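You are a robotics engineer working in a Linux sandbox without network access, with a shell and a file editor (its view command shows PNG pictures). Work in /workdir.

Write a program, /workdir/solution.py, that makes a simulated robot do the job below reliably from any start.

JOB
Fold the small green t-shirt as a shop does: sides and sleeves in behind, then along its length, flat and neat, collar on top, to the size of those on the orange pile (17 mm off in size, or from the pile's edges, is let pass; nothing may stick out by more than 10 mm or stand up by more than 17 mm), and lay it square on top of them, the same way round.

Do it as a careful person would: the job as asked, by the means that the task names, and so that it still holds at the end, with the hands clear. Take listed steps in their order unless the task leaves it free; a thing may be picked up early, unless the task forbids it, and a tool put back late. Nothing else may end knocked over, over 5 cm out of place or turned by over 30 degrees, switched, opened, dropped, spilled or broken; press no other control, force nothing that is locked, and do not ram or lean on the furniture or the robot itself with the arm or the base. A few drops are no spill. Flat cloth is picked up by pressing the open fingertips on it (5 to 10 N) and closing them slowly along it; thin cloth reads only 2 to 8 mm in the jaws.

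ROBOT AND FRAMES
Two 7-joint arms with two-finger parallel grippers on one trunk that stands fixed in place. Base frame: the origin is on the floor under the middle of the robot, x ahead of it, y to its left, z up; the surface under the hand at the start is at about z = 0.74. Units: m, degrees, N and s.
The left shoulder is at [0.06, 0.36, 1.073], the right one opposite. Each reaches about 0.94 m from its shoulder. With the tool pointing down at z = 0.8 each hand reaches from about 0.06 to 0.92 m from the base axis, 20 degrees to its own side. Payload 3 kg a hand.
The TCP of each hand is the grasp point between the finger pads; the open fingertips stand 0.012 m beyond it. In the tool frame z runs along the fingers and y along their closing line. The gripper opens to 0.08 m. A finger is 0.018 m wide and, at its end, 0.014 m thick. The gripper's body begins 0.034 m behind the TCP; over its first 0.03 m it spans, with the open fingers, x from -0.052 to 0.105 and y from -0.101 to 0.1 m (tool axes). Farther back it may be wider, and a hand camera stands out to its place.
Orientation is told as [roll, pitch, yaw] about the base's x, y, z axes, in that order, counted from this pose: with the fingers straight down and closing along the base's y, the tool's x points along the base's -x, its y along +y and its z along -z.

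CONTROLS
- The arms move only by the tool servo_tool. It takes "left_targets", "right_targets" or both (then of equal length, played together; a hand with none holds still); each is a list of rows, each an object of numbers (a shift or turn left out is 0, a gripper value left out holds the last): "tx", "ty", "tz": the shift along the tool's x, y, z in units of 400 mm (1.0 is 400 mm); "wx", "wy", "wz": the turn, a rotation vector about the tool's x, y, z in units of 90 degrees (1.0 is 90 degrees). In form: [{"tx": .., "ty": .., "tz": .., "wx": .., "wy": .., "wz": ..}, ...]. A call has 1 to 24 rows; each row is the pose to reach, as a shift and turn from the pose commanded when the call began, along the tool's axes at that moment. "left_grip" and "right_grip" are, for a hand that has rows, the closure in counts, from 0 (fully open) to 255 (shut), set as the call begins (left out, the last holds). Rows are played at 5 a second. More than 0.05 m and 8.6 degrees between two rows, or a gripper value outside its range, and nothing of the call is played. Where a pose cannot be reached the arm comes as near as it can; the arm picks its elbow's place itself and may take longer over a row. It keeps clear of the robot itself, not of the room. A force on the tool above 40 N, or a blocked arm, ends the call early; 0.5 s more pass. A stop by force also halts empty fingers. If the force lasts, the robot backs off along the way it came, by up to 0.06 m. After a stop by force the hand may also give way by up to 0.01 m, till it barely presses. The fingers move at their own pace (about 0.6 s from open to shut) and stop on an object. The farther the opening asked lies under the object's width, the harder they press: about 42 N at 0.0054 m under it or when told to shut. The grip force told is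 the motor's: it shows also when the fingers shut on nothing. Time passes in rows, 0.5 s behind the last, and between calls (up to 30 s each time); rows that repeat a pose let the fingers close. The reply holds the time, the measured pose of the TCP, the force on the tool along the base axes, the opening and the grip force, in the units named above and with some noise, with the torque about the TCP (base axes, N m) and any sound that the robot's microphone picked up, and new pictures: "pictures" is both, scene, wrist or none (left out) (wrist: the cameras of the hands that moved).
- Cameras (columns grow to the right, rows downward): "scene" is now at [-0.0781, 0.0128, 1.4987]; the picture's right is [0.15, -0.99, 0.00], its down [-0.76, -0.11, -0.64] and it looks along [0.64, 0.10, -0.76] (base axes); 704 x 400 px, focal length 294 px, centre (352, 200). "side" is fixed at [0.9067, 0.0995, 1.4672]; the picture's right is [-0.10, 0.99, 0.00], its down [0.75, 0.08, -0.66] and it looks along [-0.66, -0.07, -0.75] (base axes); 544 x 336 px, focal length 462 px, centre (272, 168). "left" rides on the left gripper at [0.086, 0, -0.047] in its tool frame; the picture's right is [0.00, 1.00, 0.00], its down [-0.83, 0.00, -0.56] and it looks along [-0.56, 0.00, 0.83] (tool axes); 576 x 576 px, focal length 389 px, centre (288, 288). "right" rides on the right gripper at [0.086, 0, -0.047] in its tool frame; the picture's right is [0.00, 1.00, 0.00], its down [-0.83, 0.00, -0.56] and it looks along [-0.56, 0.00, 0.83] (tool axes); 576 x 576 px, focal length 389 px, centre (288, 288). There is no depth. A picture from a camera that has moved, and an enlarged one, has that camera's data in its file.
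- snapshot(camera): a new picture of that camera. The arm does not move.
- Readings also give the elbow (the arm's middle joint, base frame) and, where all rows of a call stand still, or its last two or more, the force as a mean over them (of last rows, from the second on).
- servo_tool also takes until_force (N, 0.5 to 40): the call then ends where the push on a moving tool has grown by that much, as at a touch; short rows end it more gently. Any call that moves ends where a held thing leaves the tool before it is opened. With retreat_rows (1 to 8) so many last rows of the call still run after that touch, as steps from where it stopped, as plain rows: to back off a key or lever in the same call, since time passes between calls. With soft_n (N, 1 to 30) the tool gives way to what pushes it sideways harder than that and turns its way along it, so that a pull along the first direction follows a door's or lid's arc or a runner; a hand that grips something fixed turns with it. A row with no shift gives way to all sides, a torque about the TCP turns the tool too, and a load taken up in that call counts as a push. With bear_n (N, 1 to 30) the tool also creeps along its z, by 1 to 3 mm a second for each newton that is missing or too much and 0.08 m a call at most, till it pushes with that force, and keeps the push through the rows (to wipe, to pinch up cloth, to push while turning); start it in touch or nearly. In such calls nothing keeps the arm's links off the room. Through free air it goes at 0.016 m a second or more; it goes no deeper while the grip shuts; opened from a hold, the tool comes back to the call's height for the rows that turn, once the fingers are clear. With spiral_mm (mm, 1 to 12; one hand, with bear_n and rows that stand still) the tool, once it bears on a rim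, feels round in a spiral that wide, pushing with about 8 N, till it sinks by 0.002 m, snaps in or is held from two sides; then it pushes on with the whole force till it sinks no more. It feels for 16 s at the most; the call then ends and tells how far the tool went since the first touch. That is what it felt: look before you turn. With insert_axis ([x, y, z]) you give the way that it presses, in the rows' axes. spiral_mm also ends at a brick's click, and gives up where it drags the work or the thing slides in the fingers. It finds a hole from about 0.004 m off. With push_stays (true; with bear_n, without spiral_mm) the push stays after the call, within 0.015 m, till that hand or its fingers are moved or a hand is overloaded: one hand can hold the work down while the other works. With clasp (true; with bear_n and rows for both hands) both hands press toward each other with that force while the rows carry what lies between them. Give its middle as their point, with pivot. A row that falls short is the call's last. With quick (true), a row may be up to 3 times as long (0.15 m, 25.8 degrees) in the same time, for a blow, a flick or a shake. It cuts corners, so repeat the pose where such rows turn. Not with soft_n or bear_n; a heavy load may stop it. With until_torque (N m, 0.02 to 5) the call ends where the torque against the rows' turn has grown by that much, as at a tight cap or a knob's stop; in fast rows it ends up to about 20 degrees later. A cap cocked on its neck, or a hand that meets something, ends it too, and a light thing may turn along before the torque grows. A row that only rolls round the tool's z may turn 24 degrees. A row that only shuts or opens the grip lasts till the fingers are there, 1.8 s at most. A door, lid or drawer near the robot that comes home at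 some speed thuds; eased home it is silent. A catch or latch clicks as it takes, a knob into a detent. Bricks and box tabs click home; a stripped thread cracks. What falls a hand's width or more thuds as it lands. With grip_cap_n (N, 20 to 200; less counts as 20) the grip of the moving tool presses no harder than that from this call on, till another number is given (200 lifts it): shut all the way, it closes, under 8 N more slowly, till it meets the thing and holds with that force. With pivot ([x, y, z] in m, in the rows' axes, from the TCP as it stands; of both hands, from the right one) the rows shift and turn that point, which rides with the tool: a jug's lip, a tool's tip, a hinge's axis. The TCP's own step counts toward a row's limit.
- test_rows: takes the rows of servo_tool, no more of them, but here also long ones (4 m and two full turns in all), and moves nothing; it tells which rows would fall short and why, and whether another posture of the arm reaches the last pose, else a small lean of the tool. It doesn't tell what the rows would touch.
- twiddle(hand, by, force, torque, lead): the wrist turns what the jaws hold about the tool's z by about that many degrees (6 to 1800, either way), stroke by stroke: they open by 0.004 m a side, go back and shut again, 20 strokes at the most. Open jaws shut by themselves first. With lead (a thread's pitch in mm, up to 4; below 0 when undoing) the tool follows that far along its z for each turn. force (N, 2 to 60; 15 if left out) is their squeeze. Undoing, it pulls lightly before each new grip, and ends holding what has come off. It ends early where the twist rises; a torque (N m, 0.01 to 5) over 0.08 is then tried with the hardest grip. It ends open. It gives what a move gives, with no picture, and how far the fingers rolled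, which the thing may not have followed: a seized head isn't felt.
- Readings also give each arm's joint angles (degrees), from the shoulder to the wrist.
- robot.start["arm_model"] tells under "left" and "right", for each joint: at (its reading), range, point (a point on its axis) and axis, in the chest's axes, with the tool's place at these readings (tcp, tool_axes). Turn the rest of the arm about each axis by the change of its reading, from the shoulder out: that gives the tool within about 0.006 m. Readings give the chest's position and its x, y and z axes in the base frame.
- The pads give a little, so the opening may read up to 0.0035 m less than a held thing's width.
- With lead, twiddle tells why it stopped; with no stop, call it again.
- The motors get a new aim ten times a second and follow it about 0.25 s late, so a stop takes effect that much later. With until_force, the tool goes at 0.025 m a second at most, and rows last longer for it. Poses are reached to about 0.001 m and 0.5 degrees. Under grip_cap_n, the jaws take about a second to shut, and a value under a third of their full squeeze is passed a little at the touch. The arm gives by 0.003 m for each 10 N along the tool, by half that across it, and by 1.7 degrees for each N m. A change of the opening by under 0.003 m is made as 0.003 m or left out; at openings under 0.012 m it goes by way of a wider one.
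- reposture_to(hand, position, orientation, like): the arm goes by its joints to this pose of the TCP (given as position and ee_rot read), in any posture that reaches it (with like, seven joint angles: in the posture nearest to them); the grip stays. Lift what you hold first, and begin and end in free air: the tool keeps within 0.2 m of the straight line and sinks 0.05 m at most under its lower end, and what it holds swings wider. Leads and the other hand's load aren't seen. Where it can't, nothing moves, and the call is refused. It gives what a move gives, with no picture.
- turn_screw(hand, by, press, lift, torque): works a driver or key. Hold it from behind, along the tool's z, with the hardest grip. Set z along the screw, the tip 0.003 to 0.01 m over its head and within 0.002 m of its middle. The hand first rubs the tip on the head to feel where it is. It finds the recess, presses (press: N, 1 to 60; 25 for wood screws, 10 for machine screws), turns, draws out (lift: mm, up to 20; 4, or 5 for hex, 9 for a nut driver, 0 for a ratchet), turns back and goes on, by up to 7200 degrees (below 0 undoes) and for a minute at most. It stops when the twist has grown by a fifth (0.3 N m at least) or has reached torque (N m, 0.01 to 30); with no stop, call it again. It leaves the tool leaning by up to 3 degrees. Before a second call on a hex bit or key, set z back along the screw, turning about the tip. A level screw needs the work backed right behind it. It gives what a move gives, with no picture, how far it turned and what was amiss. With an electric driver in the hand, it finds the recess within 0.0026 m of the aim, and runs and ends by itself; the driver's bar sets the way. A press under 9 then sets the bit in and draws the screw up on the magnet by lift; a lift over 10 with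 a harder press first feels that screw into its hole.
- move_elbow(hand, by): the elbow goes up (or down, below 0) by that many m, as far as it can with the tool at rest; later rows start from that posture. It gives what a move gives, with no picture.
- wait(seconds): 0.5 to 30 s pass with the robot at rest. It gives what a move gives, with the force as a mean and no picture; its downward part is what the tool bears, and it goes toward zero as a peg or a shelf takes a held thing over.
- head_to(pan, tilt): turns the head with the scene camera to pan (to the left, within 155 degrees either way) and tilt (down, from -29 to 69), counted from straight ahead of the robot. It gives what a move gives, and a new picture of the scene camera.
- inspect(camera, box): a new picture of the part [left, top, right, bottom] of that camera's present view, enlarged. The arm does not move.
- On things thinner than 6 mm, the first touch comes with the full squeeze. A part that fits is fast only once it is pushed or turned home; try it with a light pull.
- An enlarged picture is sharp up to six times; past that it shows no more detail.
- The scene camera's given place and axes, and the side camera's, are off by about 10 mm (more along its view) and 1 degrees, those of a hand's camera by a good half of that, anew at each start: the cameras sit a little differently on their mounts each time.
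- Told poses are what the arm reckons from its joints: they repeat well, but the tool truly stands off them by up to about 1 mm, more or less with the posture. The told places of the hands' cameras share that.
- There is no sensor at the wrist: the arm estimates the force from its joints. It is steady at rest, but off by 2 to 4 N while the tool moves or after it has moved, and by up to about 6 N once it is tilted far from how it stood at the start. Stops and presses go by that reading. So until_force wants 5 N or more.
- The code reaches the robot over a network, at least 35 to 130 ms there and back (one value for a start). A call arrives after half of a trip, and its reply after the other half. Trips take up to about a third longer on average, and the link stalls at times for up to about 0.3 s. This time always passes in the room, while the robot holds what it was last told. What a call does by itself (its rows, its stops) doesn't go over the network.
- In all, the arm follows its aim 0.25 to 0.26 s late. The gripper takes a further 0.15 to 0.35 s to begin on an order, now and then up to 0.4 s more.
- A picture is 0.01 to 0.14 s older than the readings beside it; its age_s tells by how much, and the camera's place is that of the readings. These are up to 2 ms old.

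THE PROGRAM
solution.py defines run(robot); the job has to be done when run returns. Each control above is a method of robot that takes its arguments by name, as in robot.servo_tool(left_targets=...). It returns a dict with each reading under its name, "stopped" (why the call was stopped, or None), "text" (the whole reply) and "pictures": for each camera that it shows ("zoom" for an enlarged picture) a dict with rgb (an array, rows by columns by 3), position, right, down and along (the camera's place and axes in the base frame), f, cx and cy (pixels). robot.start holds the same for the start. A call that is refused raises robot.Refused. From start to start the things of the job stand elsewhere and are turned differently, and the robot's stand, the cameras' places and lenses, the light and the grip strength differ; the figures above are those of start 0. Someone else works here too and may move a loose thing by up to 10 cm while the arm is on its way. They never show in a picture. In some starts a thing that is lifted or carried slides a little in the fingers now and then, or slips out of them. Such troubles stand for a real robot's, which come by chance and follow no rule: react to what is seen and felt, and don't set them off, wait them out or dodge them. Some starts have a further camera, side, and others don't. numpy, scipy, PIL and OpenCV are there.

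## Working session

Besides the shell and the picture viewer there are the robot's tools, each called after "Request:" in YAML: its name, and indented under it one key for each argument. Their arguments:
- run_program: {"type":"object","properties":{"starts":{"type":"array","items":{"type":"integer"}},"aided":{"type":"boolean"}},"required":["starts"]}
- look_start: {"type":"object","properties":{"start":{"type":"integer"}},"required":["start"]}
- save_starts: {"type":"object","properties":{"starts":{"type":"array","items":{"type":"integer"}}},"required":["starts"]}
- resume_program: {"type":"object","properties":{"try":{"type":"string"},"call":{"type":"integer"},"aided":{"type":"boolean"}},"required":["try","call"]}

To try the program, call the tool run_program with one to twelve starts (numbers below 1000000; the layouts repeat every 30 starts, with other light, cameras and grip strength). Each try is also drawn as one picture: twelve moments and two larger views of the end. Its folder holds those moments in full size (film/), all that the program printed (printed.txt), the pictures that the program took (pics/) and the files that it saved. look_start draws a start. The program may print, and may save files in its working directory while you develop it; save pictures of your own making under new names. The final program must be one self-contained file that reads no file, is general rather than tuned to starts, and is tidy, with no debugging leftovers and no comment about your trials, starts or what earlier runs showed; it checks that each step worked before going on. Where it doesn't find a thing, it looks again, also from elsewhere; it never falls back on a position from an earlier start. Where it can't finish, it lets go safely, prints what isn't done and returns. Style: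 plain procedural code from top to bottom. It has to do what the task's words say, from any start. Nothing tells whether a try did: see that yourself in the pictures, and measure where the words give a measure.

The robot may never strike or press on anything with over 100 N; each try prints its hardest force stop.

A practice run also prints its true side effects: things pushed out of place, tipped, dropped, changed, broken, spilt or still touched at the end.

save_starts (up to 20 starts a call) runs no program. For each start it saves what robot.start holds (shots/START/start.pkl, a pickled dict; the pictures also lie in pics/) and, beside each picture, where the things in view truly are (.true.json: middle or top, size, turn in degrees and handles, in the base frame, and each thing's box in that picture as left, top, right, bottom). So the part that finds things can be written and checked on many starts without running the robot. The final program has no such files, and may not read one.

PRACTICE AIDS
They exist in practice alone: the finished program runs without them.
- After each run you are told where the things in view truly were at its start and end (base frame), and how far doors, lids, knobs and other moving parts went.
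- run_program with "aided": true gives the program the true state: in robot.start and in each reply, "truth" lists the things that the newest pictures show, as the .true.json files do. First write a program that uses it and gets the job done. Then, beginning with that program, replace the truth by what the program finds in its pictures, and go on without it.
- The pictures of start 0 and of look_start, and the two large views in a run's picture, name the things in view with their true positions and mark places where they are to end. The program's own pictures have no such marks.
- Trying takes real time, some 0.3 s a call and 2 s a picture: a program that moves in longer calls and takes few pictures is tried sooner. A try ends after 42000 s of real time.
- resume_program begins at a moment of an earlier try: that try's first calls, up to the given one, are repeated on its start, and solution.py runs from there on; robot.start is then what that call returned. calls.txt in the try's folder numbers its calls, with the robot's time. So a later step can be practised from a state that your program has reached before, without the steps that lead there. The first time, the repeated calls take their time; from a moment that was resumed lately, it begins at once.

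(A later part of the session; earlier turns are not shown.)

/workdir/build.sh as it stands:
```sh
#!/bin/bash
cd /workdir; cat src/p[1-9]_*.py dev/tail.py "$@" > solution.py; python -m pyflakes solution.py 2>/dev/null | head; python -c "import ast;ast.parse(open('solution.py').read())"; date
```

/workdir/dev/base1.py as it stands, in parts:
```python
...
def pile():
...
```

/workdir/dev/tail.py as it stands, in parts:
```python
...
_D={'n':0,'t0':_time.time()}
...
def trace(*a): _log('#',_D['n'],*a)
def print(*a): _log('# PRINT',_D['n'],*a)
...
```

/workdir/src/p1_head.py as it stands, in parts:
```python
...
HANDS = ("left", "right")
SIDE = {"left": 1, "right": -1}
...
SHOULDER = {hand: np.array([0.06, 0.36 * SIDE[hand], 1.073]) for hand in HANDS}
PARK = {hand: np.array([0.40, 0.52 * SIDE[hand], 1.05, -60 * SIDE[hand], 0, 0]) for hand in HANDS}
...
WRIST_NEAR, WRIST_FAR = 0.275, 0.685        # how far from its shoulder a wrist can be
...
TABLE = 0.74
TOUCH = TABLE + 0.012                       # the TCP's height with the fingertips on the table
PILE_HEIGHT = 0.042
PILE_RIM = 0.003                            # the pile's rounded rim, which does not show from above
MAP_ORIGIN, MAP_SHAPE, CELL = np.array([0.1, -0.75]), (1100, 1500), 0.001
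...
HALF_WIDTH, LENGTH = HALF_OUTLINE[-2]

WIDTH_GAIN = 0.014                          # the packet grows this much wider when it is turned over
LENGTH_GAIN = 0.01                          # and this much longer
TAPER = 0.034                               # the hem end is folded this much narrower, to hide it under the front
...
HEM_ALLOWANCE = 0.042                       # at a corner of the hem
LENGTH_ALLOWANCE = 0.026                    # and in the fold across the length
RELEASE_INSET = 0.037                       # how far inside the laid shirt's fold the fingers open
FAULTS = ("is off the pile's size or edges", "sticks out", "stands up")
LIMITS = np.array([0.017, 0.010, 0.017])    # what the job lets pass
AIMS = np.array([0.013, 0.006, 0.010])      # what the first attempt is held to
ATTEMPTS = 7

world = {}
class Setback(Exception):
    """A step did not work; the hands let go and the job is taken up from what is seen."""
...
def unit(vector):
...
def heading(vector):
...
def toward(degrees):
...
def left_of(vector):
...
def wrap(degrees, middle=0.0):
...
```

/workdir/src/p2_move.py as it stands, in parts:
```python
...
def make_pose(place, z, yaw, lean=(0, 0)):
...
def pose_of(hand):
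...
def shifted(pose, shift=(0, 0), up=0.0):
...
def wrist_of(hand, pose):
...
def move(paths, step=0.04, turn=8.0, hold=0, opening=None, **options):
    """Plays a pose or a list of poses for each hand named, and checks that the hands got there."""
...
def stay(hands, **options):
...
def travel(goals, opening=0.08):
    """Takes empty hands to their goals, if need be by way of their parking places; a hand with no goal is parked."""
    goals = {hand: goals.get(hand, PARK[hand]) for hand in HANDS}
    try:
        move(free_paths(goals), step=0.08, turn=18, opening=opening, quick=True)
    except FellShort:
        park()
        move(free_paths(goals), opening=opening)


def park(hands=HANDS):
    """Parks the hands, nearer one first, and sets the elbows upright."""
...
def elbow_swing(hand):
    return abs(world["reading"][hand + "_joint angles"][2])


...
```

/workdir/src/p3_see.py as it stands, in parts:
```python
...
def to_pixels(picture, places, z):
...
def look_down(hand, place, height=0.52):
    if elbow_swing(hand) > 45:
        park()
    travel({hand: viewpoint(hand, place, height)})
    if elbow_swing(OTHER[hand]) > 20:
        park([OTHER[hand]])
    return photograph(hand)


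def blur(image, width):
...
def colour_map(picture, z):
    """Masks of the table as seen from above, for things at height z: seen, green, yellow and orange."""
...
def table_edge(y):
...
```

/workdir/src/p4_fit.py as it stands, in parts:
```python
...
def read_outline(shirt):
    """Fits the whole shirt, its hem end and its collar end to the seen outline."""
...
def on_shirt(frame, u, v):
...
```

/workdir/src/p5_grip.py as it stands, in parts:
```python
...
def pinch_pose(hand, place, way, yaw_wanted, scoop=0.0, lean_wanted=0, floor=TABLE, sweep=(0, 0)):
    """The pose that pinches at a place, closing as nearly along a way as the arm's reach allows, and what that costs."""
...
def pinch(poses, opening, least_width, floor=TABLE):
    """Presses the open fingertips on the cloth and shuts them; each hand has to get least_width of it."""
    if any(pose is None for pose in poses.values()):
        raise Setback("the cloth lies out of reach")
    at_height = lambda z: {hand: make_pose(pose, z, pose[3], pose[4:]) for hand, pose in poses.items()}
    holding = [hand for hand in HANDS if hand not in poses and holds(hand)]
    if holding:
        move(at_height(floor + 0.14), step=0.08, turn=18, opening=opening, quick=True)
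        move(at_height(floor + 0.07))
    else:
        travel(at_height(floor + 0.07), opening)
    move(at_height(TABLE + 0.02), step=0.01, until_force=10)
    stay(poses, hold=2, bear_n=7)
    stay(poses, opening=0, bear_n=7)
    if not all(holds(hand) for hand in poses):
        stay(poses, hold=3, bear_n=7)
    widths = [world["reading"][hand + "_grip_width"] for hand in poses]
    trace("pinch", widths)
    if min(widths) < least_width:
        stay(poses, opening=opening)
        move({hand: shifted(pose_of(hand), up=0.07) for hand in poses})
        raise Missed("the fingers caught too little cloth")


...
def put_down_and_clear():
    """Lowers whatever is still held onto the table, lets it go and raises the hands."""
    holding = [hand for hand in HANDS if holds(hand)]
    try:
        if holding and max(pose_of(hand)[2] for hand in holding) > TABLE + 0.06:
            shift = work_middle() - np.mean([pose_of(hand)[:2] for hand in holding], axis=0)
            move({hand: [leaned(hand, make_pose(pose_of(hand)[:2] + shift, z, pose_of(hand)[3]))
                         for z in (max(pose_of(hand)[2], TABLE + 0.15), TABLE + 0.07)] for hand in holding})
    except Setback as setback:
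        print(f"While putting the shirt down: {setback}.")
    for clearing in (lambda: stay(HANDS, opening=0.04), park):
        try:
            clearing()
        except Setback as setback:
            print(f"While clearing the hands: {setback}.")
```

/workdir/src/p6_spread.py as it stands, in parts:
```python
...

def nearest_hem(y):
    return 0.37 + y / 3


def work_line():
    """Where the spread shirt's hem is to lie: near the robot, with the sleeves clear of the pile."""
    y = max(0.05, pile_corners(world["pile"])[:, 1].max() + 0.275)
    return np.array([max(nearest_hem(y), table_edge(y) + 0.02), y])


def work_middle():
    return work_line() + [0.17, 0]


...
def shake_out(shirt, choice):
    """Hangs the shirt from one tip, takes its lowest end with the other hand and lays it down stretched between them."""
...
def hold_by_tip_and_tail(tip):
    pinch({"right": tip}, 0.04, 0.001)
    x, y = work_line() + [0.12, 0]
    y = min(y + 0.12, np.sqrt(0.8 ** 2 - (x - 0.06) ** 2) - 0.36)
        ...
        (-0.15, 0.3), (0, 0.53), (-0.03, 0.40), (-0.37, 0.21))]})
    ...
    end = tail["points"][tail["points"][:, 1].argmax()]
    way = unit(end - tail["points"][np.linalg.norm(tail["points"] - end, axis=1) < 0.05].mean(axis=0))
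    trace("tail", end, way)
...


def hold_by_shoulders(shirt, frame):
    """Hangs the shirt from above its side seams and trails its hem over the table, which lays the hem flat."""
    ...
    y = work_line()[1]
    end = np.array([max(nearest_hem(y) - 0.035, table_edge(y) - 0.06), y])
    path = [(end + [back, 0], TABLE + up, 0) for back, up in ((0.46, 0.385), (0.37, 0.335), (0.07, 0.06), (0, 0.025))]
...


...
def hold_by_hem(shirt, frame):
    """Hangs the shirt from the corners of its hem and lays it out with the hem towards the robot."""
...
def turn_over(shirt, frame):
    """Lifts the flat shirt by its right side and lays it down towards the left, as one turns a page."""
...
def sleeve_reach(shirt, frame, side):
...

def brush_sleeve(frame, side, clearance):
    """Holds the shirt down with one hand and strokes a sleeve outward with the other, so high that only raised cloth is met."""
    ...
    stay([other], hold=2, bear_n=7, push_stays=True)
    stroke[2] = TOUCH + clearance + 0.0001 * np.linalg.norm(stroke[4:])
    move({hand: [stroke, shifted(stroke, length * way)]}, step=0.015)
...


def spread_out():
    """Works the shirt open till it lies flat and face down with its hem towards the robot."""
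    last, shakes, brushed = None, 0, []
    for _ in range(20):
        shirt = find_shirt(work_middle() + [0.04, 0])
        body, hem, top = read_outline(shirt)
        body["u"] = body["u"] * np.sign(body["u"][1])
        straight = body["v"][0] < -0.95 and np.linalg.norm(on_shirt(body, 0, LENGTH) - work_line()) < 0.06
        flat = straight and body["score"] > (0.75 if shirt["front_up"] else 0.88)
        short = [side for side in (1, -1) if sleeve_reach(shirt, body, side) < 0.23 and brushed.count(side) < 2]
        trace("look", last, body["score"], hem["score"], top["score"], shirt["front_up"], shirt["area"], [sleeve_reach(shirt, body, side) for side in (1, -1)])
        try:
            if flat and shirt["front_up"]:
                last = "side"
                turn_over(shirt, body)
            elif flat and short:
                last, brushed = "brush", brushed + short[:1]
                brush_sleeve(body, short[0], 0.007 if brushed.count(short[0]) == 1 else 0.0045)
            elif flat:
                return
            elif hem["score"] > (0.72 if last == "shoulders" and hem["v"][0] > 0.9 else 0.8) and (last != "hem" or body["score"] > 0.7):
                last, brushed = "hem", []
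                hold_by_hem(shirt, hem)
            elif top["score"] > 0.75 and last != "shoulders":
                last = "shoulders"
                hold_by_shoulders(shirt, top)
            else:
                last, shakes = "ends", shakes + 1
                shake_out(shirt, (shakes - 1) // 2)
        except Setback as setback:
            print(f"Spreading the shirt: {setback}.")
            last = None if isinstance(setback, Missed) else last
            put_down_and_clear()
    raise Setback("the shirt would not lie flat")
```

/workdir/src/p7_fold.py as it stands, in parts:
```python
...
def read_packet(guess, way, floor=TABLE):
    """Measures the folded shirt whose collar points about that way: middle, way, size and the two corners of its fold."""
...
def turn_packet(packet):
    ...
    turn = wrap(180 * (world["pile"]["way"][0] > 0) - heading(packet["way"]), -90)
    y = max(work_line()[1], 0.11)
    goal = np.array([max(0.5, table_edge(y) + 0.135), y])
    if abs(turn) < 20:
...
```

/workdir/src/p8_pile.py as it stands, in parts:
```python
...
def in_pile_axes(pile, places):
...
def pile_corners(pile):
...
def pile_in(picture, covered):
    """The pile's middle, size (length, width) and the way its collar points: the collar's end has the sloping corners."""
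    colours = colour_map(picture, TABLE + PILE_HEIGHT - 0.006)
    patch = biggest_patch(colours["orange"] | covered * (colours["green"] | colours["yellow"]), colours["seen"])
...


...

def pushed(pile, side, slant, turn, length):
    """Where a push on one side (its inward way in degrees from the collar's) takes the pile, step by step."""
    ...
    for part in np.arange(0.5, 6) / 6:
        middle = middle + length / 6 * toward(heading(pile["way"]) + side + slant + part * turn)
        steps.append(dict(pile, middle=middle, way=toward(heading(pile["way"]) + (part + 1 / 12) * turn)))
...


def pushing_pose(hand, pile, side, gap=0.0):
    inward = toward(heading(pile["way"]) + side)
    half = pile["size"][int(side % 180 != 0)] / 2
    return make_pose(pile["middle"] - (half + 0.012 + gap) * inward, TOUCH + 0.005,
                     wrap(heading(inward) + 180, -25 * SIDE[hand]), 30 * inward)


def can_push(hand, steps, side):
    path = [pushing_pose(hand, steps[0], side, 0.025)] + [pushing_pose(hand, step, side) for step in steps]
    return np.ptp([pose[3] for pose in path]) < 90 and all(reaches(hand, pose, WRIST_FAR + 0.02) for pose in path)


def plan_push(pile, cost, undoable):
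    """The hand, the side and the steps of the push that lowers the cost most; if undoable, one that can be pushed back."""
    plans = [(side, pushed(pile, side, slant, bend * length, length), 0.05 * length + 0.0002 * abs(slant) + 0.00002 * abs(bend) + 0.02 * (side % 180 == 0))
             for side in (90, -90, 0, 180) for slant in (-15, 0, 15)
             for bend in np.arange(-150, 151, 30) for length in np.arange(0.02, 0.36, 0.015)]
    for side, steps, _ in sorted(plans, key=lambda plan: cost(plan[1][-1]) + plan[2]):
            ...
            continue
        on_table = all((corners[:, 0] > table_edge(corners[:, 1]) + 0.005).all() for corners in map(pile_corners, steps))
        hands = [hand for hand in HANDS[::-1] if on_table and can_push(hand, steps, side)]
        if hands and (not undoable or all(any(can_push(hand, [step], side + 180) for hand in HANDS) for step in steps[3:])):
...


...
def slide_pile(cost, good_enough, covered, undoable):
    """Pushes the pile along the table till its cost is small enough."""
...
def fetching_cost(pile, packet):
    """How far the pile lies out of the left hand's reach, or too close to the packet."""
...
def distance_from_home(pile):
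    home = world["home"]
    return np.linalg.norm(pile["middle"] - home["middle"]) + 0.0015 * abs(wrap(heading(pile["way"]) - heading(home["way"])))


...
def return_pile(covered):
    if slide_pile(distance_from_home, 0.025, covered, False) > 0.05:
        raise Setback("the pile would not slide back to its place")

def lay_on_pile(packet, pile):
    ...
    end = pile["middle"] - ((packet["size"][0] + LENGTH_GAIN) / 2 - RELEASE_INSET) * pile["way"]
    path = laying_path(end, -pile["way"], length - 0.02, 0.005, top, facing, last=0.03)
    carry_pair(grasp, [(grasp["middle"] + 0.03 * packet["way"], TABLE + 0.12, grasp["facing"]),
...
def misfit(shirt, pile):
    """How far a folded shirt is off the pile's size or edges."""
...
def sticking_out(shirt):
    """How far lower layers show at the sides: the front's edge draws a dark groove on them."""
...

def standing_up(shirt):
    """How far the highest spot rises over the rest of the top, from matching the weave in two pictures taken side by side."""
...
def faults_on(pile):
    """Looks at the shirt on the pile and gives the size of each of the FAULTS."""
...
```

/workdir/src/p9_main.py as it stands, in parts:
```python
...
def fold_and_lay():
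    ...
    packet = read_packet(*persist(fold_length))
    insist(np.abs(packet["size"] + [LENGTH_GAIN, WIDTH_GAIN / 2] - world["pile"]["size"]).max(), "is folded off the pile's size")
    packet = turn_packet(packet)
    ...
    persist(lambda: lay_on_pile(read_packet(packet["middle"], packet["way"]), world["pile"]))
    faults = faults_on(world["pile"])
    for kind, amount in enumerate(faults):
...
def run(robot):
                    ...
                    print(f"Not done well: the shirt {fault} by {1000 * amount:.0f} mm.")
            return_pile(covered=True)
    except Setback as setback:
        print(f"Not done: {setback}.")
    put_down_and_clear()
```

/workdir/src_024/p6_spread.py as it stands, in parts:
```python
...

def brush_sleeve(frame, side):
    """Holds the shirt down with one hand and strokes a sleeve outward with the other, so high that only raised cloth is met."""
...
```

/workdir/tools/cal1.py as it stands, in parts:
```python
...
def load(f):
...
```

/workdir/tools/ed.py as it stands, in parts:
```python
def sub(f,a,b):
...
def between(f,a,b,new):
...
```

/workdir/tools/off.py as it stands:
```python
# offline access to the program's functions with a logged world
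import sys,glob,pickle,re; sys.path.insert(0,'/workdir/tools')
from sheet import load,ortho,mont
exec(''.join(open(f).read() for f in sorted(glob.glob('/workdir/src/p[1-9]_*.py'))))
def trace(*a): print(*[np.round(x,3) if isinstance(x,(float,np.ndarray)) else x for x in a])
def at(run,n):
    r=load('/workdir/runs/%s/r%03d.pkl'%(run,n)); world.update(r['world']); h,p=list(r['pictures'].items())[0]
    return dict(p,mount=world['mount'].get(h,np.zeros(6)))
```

```bash
cd /workdir && cat tools/ed.py && cat > /tmp/e26.py <<'EOF'
exec(open('/workdir/tools/ed.py').read())
# constants
sub('p1_head.py','PILE_RIM = 0.003  ','PILE_RIM = 0.0045 ')
sub('p1_head.py','WIDTH_GAIN = 0.014 ','WIDTH_GAIN = 0.017 ')
sub('p1_head.py','LENGTH_GAIN = 0.01  ','LENGTH_GAIN = 0.012 ')
sub('p1_head.py','LENGTH_ALLOWANCE = 0.026','LENGTH_ALLOWANCE = 0.018')
sub('p1_head.py','AIMS = np.array([0.013, 0.006, 0.010])','AIMS = np.array([0.014, 0.008, 0.015])')
sub('p1_head.py','ATTEMPTS = 7','ATTEMPTS = 5')
# elbows
sub('p2_move.py','''    goals = {hand: goals.get(hand, PARK[hand]) for hand in HANDS}
    try:''','''    if max(elbow_swing(hand) for hand in goals) > 45:
        park()
    goals = {hand: goals.get(hand, PARK[hand]) for hand in HANDS}
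    try:''')
sub('p2_move.py','''    return abs(world["reading"][hand + "_joint angles"][2])''','''    first, _, third = world["reading"][hand + "_joint angles"][:3]
    return max(abs(third), abs(first - third) / 2)''')
sub('p3_see.py','''    if elbow_swing(hand) > 45:
        park()
''','')
# edge guard
sub('p5_grip.py','''    at_height = lambda z: {hand: make_pose(pose, z, pose[3], pose[4:]) for hand, pose in poses.items()}
''','''    onto_table = max(0, *(table_edge(pose[1]) + 0.008 + opening / 2 * abs(toward(pose[3])[1]) - pose[0] for pose in poses.values()))
    at_height = lambda z: {hand: shifted(pose, (onto_table, 0), z - pose[2]) for hand, pose in poses.items()}
''')
sub('p5_grip.py','''> TABLE + 0.06:
            shift =''','''> TABLE + 0.06:
            park([hand for hand in HANDS if hand not in holding])
            shift =''')
# work line
between('p6_spread.py','def nearest_hem(y):','def work_middle','''def work_line():
    """Where the spread shirt's hem is to lie: near the robot, with room for a finger before it and the sleeves clear of the pile."""
    y = max(0.05, pile_corners(world["pile"])[:, 1].max() + 0.273)
    return np.array([max(0.42, table_edge(y) + np.interp(table_edge(y), (0.45, 0.5), (0.045, 0.025))), y])


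''')
sub('p6_spread.py','max(nearest_hem(y) - 0.035, table_edge(y) - 0.06)','max(0.335 + y / 3, table_edge(y) - 0.06)')
sub('p6_spread.py','''    way = unit(end - tail["points"]''','''    if np.linalg.norm(end - pose_of("right")[:2]) < 0.24:
        raise Setback("the shirt still hangs in a bundle")
    way = unit(end - tail["points"]''')
sub('p6_spread.py','def brush_sleeve(frame, side, clearance):','def brush_sleeve(frame, side):')
sub('p6_spread.py','TOUCH + clearance + ','TOUCH + 0.007 + ')
s=open('/workdir/src/p6_spread.py').read()
s=s[:s.index('def spread_out():')]+'''def spread_out():
    """Works the shirt open till it lies flat and face down with its hem towards the robot."""
    last, shakes, hem_holds, brushed_at = None, 0, 0, {}
    for _ in range(24):
        shirt = find_shirt(work_middle() + [0.04, 0])
        body, hem, top = read_outline(shirt)
        body["u"] = body["u"] * np.sign(body["u"][1])
        straight = body["v"][0] < -0.95 and np.linalg.norm(on_shirt(body, 0, LENGTH) - work_line()) < 0.06
        flat = straight and body["score"] > (0.75 if shirt["front_up"] else 0.9 - 0.02 * hem_holds)
        sleeves = {side: sleeve_reach(shirt, body, side) for side in (1, -1)}
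        # A cuff that is tucked under does not yield to brushing; it ends up inside the fold.
        brushed_at = {side: reach for side, reach in brushed_at.items() if sleeves[side] < 0.228}
        to_brush = [side for side in sleeves if brushed_at.get(side, 0) + 0.025 < sleeves[side] < 0.228]
        hem_shows = hem["score"] > (0.72 if last == "shoulders" and hem["v"][0] > 0.9 else 0.8)
        trace("look", last, body["score"], hem["score"], top["score"], shirt["front_up"], shirt["area"], list(sleeves.values()))
        try:
            if flat and shirt["front_up"] and last != "side":
                last, hem_holds, brushed_at = "side", 4, {}
                turn_over(shirt, body)
                hem_holds = 0
            elif flat and not shirt["front_up"] and to_brush and last != "side":
                last, brushed_at[to_brush[0]] = "brush", sleeves[to_brush[0]]
                brush_sleeve(body, to_brush[0])
            elif flat and not shirt["front_up"] and min(sleeves.values()) > 0.175:
                return
            elif hem_shows and hem_holds < 4 and (last != "hem" or body["score"] > 0.7):
                last, hem_holds = "hem", hem_holds + 1
                hold_by_hem(shirt, hem)
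            elif top["score"] > 0.75 and last not in ("shoulders", "side"):
                last, hem_holds, brushed_at = "shoulders", 0, {}
                hold_by_shoulders(shirt, top)
            else:
                last, shakes, hem_holds, brushed_at = "ends", shakes + 1, 0, {}
                shake_out(shirt, (shakes - 1) // 2)
        except Setback as setback:
            print(f"Spreading the shirt: {setback}.")
            last = None if isinstance(setback, Missed) else last
            put_down_and_clear()
    raise Setback("the shirt would not lie flat")


'''
open('/workdir/src/p6_spread.py','w').write(s)
# packet place
sub('p7_fold.py','''    y = max(work_line()[1], 0.11)
    goal = np.array([max(0.5, table_edge(y) + 0.135), y])''','''    y = max(work_line()[1], np.clip(world["pile"]["middle"][0] - 0.64, 0.11, 0.15))
    goal = np.array([max(0.5, table_edge(y) + 0.125), y])''')
# pile
sub('p8_pile.py','colour_map(picture, TABLE + PILE_HEIGHT - 0.006)','colour_map(picture, TABLE + PILE_HEIGHT + (0.008 if covered else -0.006))')
sub('p8_pile.py','def pushed(pile, side, slant, turn, length):','def pushed(pile, side, turn, length):')
sub('p8_pile.py','side + slant + part * turn','side + part * turn')
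sub('p8_pile.py','(half + 0.012 + gap)','(half + 0.011 + gap)')
sub('p8_pile.py','''    plans = [(side, pushed(pile, side, slant, bend * length, length), 0.05 * length + 0.0002 * abs(slant) + 0.00002 * abs(bend) + 0.02 * (side % 180 == 0))
             for side in (90, -90, 0, 180) for slant in (-15, 0, 15)
             for bend in np.arange(-150, 151, 30) for length in np.arange(0.02, 0.36, 0.015)]''','''    plans = [(side, pushed(pile, side, bend * length, length), 0.05 * length + 0.00002 * abs(bend) + 0.02 * (side % 180 == 0))
             for side in (90, -90, 0, 180) for bend in np.arange(-most_bend, most_bend + 1, 20) for length in np.arange(0.02, 0.36, 0.01)]''')
sub('p8_pile.py','''one that can be pushed back."""
''','''one that can be pushed back."""
    most_bend = 180 if undoable else 220
''')
sub('p8_pile.py','length - 0.02, 0.005, top','length - 0.023, 0.005, top')
s=open('/workdir/src/p8_pile.py').read()
s=s[:s.index('def standing_up(shirt):')]+'''def height_map(pile):
    """Places on the laid shirt and their heights over the pile, from matching the weave in two pictures taken side by side."""
    pictures = [look_down("right", pile["middle"] + [0, aside], PILE_HEIGHT + 0.32) for aside in (0.05, -0.05)]
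    along, across = np.meshgrid(np.arange(-0.08, 0.09, CELL), np.arange(-0.07, 0.07, CELL))
    places = pile["middle"] + along[..., None] * pile["way"] + across[..., None] * left_of(pile["way"])
    greys = [np.log(picture["rgb"].sum(axis=2, dtype=np.float32) + 20) for picture in pictures]
    weaves = [blur(grey, 0.8) - blur(grey, 5) for grey in greys]
    heights, likeness = np.arange(0.005, 0.07, 0.0005), []
    for z in TABLE + PILE_HEIGHT + heights:
        one, two = (cv2.remap(weave, to_pixels(picture, places, z).astype(np.float32), None, cv2.INTER_LINEAR)
                    for weave, picture in zip(weaves, pictures))
        likeness.append(blur(one * two, 7) / np.sqrt(blur(one * one, 7) * blur(two * two, 7) + 1e-12))
    best = np.max(likeness, axis=0)
    neckline = (along > 0.062) & (np.abs(across) < 0.035)   # its edge runs from one viewpoint to the other and gives no depth
    sure = (best >= min(0.5, np.percentile(best, 70))) & ~neckline
    return places[sure], heights[np.argmax(likeness, axis=0)][sure]


def pat(places, way):
    poses = [pose for place in places if (pose := pinch_pose("right", place, way, 0, floor=TABLE + PILE_HEIGHT)[0]) is not None]
    if poses:
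        travel({"right": shifted(poses[0], up=0.07)}, 0.03)
    for pose, following in zip(poses, poses[1:] + poses[-1:]):
        move({"right": shifted(pose, up=0.012)}, step=0.01, until_force=10)
        stay(["right"], hold=4, bear_n=14)
        move({"right": [shifted(pose, up=0.055), shifted(following, up=0.055)]})


def flatten(pile):
    """Pats the laid shirt where its sleeves lie inside, then wherever it is highest; gives how far it still stands up."""
    places = [pile["middle"] + 0.045 * (pile["way"] + side * left_of(pile["way"])) for side in (-1, 0, 1)]
    for _ in range(3):
        pat(places, pile["way"])
        spots, heights = height_map(pile)
        highest = np.argsort(heights)[-len(heights) // 100]
        trace("top", heights[highest], np.median(heights), in_pile_axes(pile, spots[highest]))
        if heights[highest] < PILE_HEIGHT / 2 + AIMS[2]:
            break
        places = [spots[highest]]
    return heights[highest] - np.median(heights)


def shirt_on(pile):
    shirt = read_packet(pile["middle"], pile["way"], TABLE + PILE_HEIGHT)
    trace("beside", shirt["orange_beside"])
    if not shirt["front_up"] or shirt["orange_beside"] > 0.003 or np.linalg.norm(shirt["middle"] - pile["middle"]) > 0.05:
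        raise Setback("the shirt does not cover the pile front up")
    return shirt


def finish_on(pile):
    """Flattens the shirt on the pile and gives the size of each of the FAULTS."""
    shirt_on(pile)
    standing_up = flatten(pile)
    shirt = shirt_on(pile)
    faults = [misfit(shirt, pile), sticking_out(shirt), standing_up]
    trace("laid", faults)
    return faults


'''
open('/workdir/src/p8_pile.py','w').write(s)
sub('p9_main.py','faults = faults_on(','faults = finish_on(')
sub('p9_main.py','''world["pile"]["size"]).max(), "is folded off''','''world["pile"]["size"]).max() - 0.005, "is folded off''')
sub('p9_main.py','''            return_pile(covered=True)
''','''            return_pile(covered=True)
            shirt_on(world["pile"])
''')
EOF
python /tmp/e26.py && cat > dev/x7.py <<'EOF'
_fl=fold_and_lay; _fs=find_shirt
def fold_and_lay():
    _D['att']=_D.get('att',0)+1; trace('attempt',_D['att'])
    return _fl()
def find_shirt(*a,**k):
    if world['reading']['time']>CAP: raise RuntimeError('dev time cap')
    return _fs(*a,**k)
CAP=640
EOF
./build.sh dev/x7.py; cat tools/mc.py | head -60; ls shots
```

```text
def sub(f,a,b):
    s=open('/workdir/src/'+f).read(); assert s.count(a)>=1,(f,a); open('/workdir/src/'+f,'w').write(s.replace(a,b))
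def between(f,a,b,new):
    s=open('/workdir/src/'+f).read(); i=s.index(a); j=s.index(b,i) if b else len(s); open('/workdir/src/'+f,'w').write(s[:i]+new+s[j:])
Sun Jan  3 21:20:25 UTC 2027
import numpy as np
from scipy.spatial.transform import Rotation as Rot
R0=np.diag([-1.,1,-1]);Rz=lambda a:Rot.from_euler('z',a,degrees=True).as_matrix();Ry=lambda a:Rot.from_euler('y',a,degrees=True).as_matrix()
C=np.array([[0,1,0],[-.828,0,-.561],[-.561,0,.828]]).T
def cam(pos,yaw,pitch): return np.array(pos,float),Rz(yaw)@Ry(pitch)@R0@C
def ground(o,A,c,d):
    o=o+A@c[:3];d=d@(A@Rot.from_rotvec(c[3:]).as_matrix()).T
    return o+d*((0.74-o[2])/d[:,2:])
def design(views,xe=0.35):
    Js=[];
    for pos,yaw,pitch in views:
        o,A=cam(pos,yaw,pitch);X=np.c_[np.full(61,xe),np.linspace(-.6,.6,61),np.full(61,.74)]
        d=(X-o)@A;uv=d[:,:2]/d[:,2:]*389+288
        ok=(d[:,2]>0)&(uv>5).all(1)&(uv<570).all(1)&((uv[:,1]<390)|(abs(uv[:,0]-288)<130))
        if ok.sum()<5: print('no edge',pos,yaw,pitch);continue
        d=d[ok][[0,-1]];X=X[ok][[0,-1]]
        J=np.array([(ground(o,A,np.eye(6)[k]*1e-5,d)-X)[:,0]/1e-5 for k in range(6)]).T
        Js.append(np.c_[J,-np.ones(2),-X[:,1]])
    J=np.vstack(Js)/0.0006
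    cov=np.linalg.inv(J.T@J+np.diag(1/np.array([.006]*3+[.012]*3+[1,1])**2))[:6,:6]
    out=[]
    for pos,yaw,pitch in(((.6,.1,1.25),180,34),((.45,.1,1.1),0,10)):
        o,A=cam(pos,yaw,pitch);X=np.array([[.6+a,.1+b,.74] for a in(-.2,.2) for b in(-.2,.2)]);d=(X-o)@A
        G=np.array([(ground(o,A,np.eye(6)[k]*1e-5,d)-X)[:,:2].ravel()/1e-5 for k in range(6)]).T
        out.append(np.sqrt(np.diag(G@cov@G.T)).round(4)*1e3)
    print(np.sqrt(np.diag(cov)).round(4),out)
design([((.40,.3,1.1),0,15),((.40,.3,1.1),-90,15),((.45,.3,1.1),180,34)])
design([((.40,.3,1.1),0,20),((.40,.3,1.1),-90,15),((.40,.3,1.25),180,34),((.62,.3,1.15),180,34)])
design([((.40,.3,1.1),0,20),((.40,.3,1.2),-60,15),((.40,.3,1.2),-120,15),((.38,.3,1.0),180,34),((.62,.3,1.15),180,34)])
design([((.40,.3,1.2),0,20),((.40,.3,1.2),-90,15),((.60,.3,1.2),-90,15),((.38,.3,1.0),180,34),((.62,.3,1.15),180,34)])
design([((.40,.3,1.2),0,20),((.40,.3,1.2),-70,15),((.60,.3,1.2),-110,15),((.38,.3,1.0),180,34),((.62,.3,1.15),180,34),((.65,.3,1.0),180,0)])
0
1
10
11
12
13
14
15
16
17
18
19
2
20
21
22
23
24
25
26
27
28
29
3
4
5
6
7
8
9
```

```bash
cd /workdir && cat > /tmp/e27.py <<'EOF'
exec(open('/workdir/tools/ed.py').read())
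between('p6_spread.py','def spread_out():',None,'''def spread_out():
    """Works the shirt open till it lies flat and face down with its hem towards the robot."""
    last, shakes, turns, hem_holds, brushed_at = None, 0, 0, 0, {}
    for _ in range(24):
        shirt = find_shirt(work_middle() + [0.04, 0])
        body, hem, top = read_outline(shirt)
        body["u"] = body["u"] * np.sign(body["u"][1])
        straight = body["v"][0] < -0.95 and np.linalg.norm(on_shirt(body, 0, LENGTH) - work_line()) < 0.06
        face_up = straight and shirt["front_up"] and body["score"] > 0.75
        face_down = straight and not shirt["front_up"] and body["score"] > 0.9 - 0.02 * hem_holds
        hem_shows = hem["score"] > (0.72 if last == "shoulders" and hem["v"][0] > 0.9 else 0.8)
        sleeves = {side: sleeve_reach(shirt, body, side) for side in (1, -1)}
        # A cuff that is tucked under does not yield to brushing; it ends up inside the fold.
        brushed_at = {side: reach for side, reach in brushed_at.items() if sleeves[side] < 0.228}
        to_brush = [side for side in sleeves if brushed_at.get(side, 0) + 0.025 < sleeves[side] < 0.228]
        trace("look", last, body["score"], hem["score"], top["score"], shirt["front_up"], shirt["area"], list(sleeves.values()))
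        try:
            if face_up and turns < 2:
                last, turns, hem_holds, brushed_at = "side", turns + 1, 0, {}
                turn_over(shirt, body)
            elif face_down and to_brush and last != "side":
                last, brushed_at[to_brush[0]] = "brush", sleeves[to_brush[0]]
                brush_sleeve(body, to_brush[0])
            elif face_down and min(sleeves.values()) > 0.175:
                return
            elif hem_shows and not face_up and hem_holds < 4 and (last != "hem" or body["score"] > 0.7):
                last, hem_holds = "hem", hem_holds + 1
                hold_by_hem(shirt, hem)
            elif top["score"] > 0.75 and not face_up and last != "shoulders":
                last, hem_holds, brushed_at = "shoulders", 0, {}
                hold_by_shoulders(shirt, top)
            else:
                last, shakes, turns, hem_holds, brushed_at = "ends", shakes + 1, 0, 0, {}
                shake_out(shirt, (shakes - 1) // 2)
        except Setback as setback:
            print(f"Spreading the shirt: {setback}.")
            last = None if isinstance(setback, Missed) else last
            put_down_and_clear()
    raise Setback("the shirt would not lie flat")


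''')
EOF
python /tmp/e27.py; cat > tools/fetchsim.py <<'EOF'
import sys,json,time; sys.path.insert(0,'/workdir/tools')
exec(open('/workdir/tools/off.py').read())
edges={}
for d in glob.glob('/workdir/runs/0[12]*_start*'):
    try: m=re.findall(r'survey \w+ \d+ (\[\S*\])',open(d+'/log.txt').read())
    except: continue
    if m: edges[int(d.split('start')[1])%30]=eval(m[-1])[6]
rng=np.random.default_rng(int(sys.argv[1]) if len(sys.argv)>1 else 0); J=float(sys.argv[2]) if len(sys.argv)>2 else 0
for k in range(30):
    t=[t for t in json.load(open('/workdir/shots/%d/pics/000_scene.true.json'%k))['things'] if 'orange' in t['name']]; t=max(t,key=lambda t:t['centre'][2])
    world['edge']=(edges.get(k,t['centre'][0]-0.25),0)
    pile=dict(middle=np.array(t['centre'][:2])+J*toward(rng.uniform(0,360)),way=toward(t['yaw']+90),size=np.array([0.2255,0.187])); world['pile']=world['home']=pile
    y = max(work_line()[1], np.clip(world["pile"]["middle"][0] - 0.64, 0.11, 0.15))
    packet={'points':np.array([[0.5,y-0.095]])}
    o='%2d e%.2f (%.2f,%.2f,%3.0f) wl%s y%.2f c%.3f'%(k,world['edge'][0],*pile['middle'],heading(pile['way']),work_line().round(2),y,fetching_cost(pile,packet))
    t0=time.time()
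    for cost,und in((lambda p:fetching_cost(p,packet),True),(distance_from_home,False)):
        for i in range(6):
            plan=cost(pile)>0.025 and plan_push(pile,cost,und)
            if not plan: break
            pile=plan[2][-1]; pile=dict(pile,middle=pile['middle']+rng.normal(0,0.005,2),way=toward(heading(pile['way'])+np.sign(plan[1])*2+rng.normal(0,1.5)))
            o+=' %s%d>(%.2f,%.2f,%.0f)'%(plan[0][0],plan[1],*pile['middle'],heading(pile['way']))
        o+=' c%.3f |'%cost(pile)
    print(o,'%.1fs'%(time.time()-t0))
EOF
python tools/fetchsim.py
```

```text
 0 e0.32 (0.54,-0.31,-11) wl[0.42 0.08] y0.11 c0.009 c0.009 | c0.000 | 0.0s
 1 e0.32 (0.63,-0.34, -3) wl[0.42 0.05] y0.11 c0.081 r90>(0.63,-0.25,7) c0.000 | r-90>(0.64,-0.33,-4) c0.011 | 0.4s
 2 e0.27 (0.60,-0.40,-32) wl[0.42 0.05] y0.11 c0.172 r90>(0.64,-0.22,6) c0.000 | r-90>(0.59,-0.40,-36) c0.019 | 0.4s
 3 e0.27 (0.49,-0.38,-23) wl[0.42 0.05] y0.11 c0.056 r90>(0.51,-0.30,-12) c0.000 | r-90>(0.49,-0.38,-24) c0.005 | 0.4s
 4 e0.32 (0.65,-0.26, 18) wl[0.42 0.13] y0.13 c0.000 c0.000 | c0.000 | 0.0s
 5 e0.37 (0.59,-0.36,-24) wl[0.42 0.05] y0.11 c0.117 r90>(0.63,-0.22,-1) c0.001 | r-90>(0.59,-0.36,-28) c0.007 | 0.4s
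 6 e0.42 (0.70,-0.46,-10) wl[0.46 0.05] y0.11 c0.232 r90>(0.67,-0.26,29) c0.000 | r-90>(0.70,-0.46,-14) c0.010 | 0.4s
 7 e0.32 (0.60,-0.43, 13) wl[0.42 0.05] y0.11 c0.080 r90>(0.58,-0.33,15) c0.000 | r-90>(0.61,-0.42,12) c0.016 | 0.4s
 8 e0.42 (0.71,-0.41,-17) wl[0.47 0.05] y0.11 c0.221 r90>(0.70,-0.20,26) c0.000 | r-90>(0.72,-0.41,-20) c0.020 | 0.4s
 9 e0.42 (0.65,-0.34,-15) wl[0.46 0.06] y0.11 c0.124 r90>(0.66,-0.20,8) c0.000 | r-90>(0.65,-0.33,-16) c0.007 | 0.4s
10 e0.42 (0.61,-0.41,-11) wl[0.46 0.05] y0.11 c0.142 r90>(0.61,-0.29,13) c0.000 | r-90>(0.62,-0.42,-12) c0.009 | 0.4s
11 e0.42 (0.62,-0.25, -4) wl[0.46 0.13] y0.13 c0.018 c0.018 | c0.000 | 0.0s
12 e0.27 (0.58,-0.32, 20) wl[0.42 0.08] y0.11 c0.000 c0.000 | c0.000 | 0.0s
13 e0.36 (0.61,-0.35, 19) wl[0.42 0.05] y0.11 c0.019 c0.019 | c0.000 | 0.0s
14 e0.52 (0.80,-0.36,-14) wl[0.54 0.05] y0.15 c0.255 c0.255 | c0.000 | 0.5s
15 e0.37 (0.55,-0.25,  9) wl[0.42 0.13] y0.13 c0.000 c0.000 | c0.000 | 0.0s
16 e0.27 (0.49,-0.47,-18) wl[0.42 0.05] y0.11 c0.121 r90>(0.51,-0.35,-0) c0.000 | r-90>(0.50,-0.48,-21) c0.021 | 0.4s
17 e0.36 (0.61,-0.42, 21) wl[0.42 0.05] y0.11 c0.066 r90>(0.59,-0.35,25) c0.000 | r-90>(0.62,-0.42,18) c0.007 | 0.4s
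18 e0.32 (0.56,-0.30,-28) wl[0.42 0.11] y0.11 c0.065 r90>(0.60,-0.21,-8) c0.000 | r-90>(0.57,-0.29,-30) c0.014 | 0.4s
19 e0.42 (0.74,-0.35,-15) wl[0.47 0.05] y0.11 c0.196 r90>(0.73,-0.18,18) c0.021 | r-90>(0.74,-0.35,-19) c0.011 | 0.4s
20 e0.37 (0.57,-0.39,-22) wl[0.42 0.05] y0.11 c0.120 r90>(0.59,-0.26,5) c0.000 | r-90>(0.57,-0.39,-22) c0.005 | 0.4s
21 e0.32 (0.65,-0.41,  1) wl[0.42 0.05] y0.11 c0.139 r90>(0.63,-0.28,15) c0.000 | r-90>(0.65,-0.41,0) c0.003 | 0.4s
22 e0.26 (0.51,-0.41,-24) wl[0.42 0.05] y0.11 c0.101 r90>(0.54,-0.30,-6) c0.000 | r-90>(0.52,-0.40,-24) c0.012 | 0.4s
23 e0.32 (0.52,-0.23, 22) wl[0.42 0.17] y0.17 c0.000 c0.000 | c0.000 | 0.0s
24 e0.41 (0.66,-0.30,-10) wl[0.46 0.08] y0.11 c0.100 r90>(0.67,-0.18,4) c0.004 | r-90>(0.67,-0.31,-14) c0.011 | 0.4s
25 e0.45 (0.70,-0.41,  4) wl[0.5  0.05] y0.11 c0.167 r90>(0.66,-0.28,27) c0.000 | r-90>(0.70,-0.42,4) c0.004 | 0.4s
26 e0.42 (0.71,-0.23,-20) wl[0.46 0.17] y0.17 c0.118 r90>(0.74,-0.10,7) l-90>(0.73,-0.11,9) c0.004 | l-90>(0.74,-0.21,-4) c0.056 | 0.8s
27 e0.34 (0.59,-0.33, 27) wl[0.42 0.07] y0.11 c0.000 c0.000 | c0.000 | 0.0s
28 e0.39 (0.64,-0.36,  0) wl[0.44 0.05] y0.11 c0.100 r90>(0.62,-0.27,13) c0.000 | r-90>(0.64,-0.37,-1) c0.005 | 0.4s
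29 e0.42 (0.67,-0.29,-10) wl[0.47 0.09] y0.11 c0.097 r90>(0.67,-0.17,4) c0.000 | r-90>(0.67,-0.29,-14) c0.008 | 0.4s
```

```bash
cd /workdir && cat > /tmp/e28.py <<'EOF'
exec(open('/workdir/tools/ed.py').read())
between('p8_pile.py','def pushing_pose(','def can_push','''def pushing_pose(hand, pile, side, gap=0.0):
    """Both fingertips at one side of the pile, the hand leaning back from it and, at arm's length, a little towards its shoulder."""
    inward = toward(heading(pile["way"]) + side)
    half = pile["size"][int(side % 180 != 0)] / 2
    pose = make_pose(pile["middle"] - (half + 0.011 + gap) * inward, TOUCH + 0.005, wrap(heading(inward) + 180, -25 * SIDE[hand]), 30 * inward)
    arm = wrist_of(hand, pose) - SHOULDER[hand]
    tilt = np.clip(300 * (np.linalg.norm(arm) - WRIST_FAR), 0, 9)
    return pose + [0, 0, 0.0007 * tilt, 0, *(tilt * np.sign(arm[:2] @ left_of(inward)) * left_of(inward))]


''')
sub('p8_pile.py','''    return np.linalg.norm(pile["middle"] - home["middle"]) + 0.0015 * abs(wrap(heading(pile["way"]) - heading(home["way"])))''',
'''    return np.hypot(np.linalg.norm(pile["middle"] - home["middle"]), 0.0016 * wrap(heading(pile["way"]) - heading(home["way"])))''')
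sub('p8_pile.py','slide_pile(distance_from_home, 0.025, covered, False) > 0.05','slide_pile(distance_from_home, 0.022, covered, False) > 0.048')
EOF
python /tmp/e28.py; python tools/fetchsim.py | grep -E "^(14|26|19| 6| 8)"; for s in 1 2; do python tools/fetchsim.py $s 0.08 | awk '{n=0; for(i=1;i<=NF;i++) if($i=="|" && substr($(i-1),2)+0>0.03) n++; if(n) print}'; done
```

```text
 6 e0.42 (0.70,-0.46,-10) wl[0.46 0.05] y0.11 c0.232 r90>(0.67,-0.26,29) c0.000 | r-90>(0.70,-0.46,-14) c0.007 | 0.4s
 8 e0.42 (0.71,-0.41,-17) wl[0.47 0.05] y0.11 c0.221 r90>(0.70,-0.20,26) c0.000 | r-90>(0.72,-0.41,-20) c0.016 | 0.3s
14 e0.52 (0.80,-0.36,-14) wl[0.54 0.05] y0.15 c0.255 r90>(0.77,-0.15,29) c0.010 | r-90>(0.81,-0.37,-10) c0.008 | 0.4s
19 e0.42 (0.74,-0.35,-15) wl[0.47 0.05] y0.11 c0.196 r90>(0.73,-0.18,18) c0.018 | r-90>(0.74,-0.34,-17) c0.006 | 0.4s
26 e0.42 (0.71,-0.23,-20) wl[0.46 0.17] y0.17 c0.118 r90>(0.73,-0.10,6) c0.014 | l-90>(0.73,-0.22,-13) c0.023 | 0.4s
14 e0.52 (0.88,-0.35,-14) wl[0.54 0.05] y0.15 c0.312 c0.312 | c0.000 | 0.8s
10 e0.42 (0.55,-0.37,-11) wl[0.46 0.05] y0.11 c0.064 c0.064 | c0.000 | 0.2s
```

```bash
cd /workdir && cat > /tmp/e29.py <<'EOF'
exec(open('/workdir/tools/ed.py').read())
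sub('p8_pile.py','''        on_table = all((corners[:, 0] > table_edge(corners[:, 1]) + 0.005).all() for corners in map(pile_corners, steps))
        hands = [hand for hand in HANDS[::-1] if on_table and can_push(hand, steps, side)]''','''        from_edge = [(corners[:, 0] - table_edge(corners[:, 1])).min() for corners in map(pile_corners, steps)]
        hands = [hand for hand in HANDS[::-1] if min(from_edge) > min(0.005, from_edge[0] - 0.003) and can_push(hand, steps, side)]''')
EOF
python /tmp/e29.py; ./build.sh dev/x7.py; cp -r src src_026; python - <<'EOF'
import sys; sys.path.insert(0,'/workdir/tools')
exec(open('/workdir/tools/off.py').read())
pics=[at('025_start165',n) for n in (156,158)]
it=iter(pics); look_down=lambda *a: next(it)
s,h=height_map(world['pile']); k=np.argsort(h)[-len(h)//100]; print(h[k],np.median(h),in_pile_axes(world['pile'],s[k]))
EOF
```

```text
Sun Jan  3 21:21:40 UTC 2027
0.03099999999999998 0.024499999999999984 [-0.029  0.034]
```

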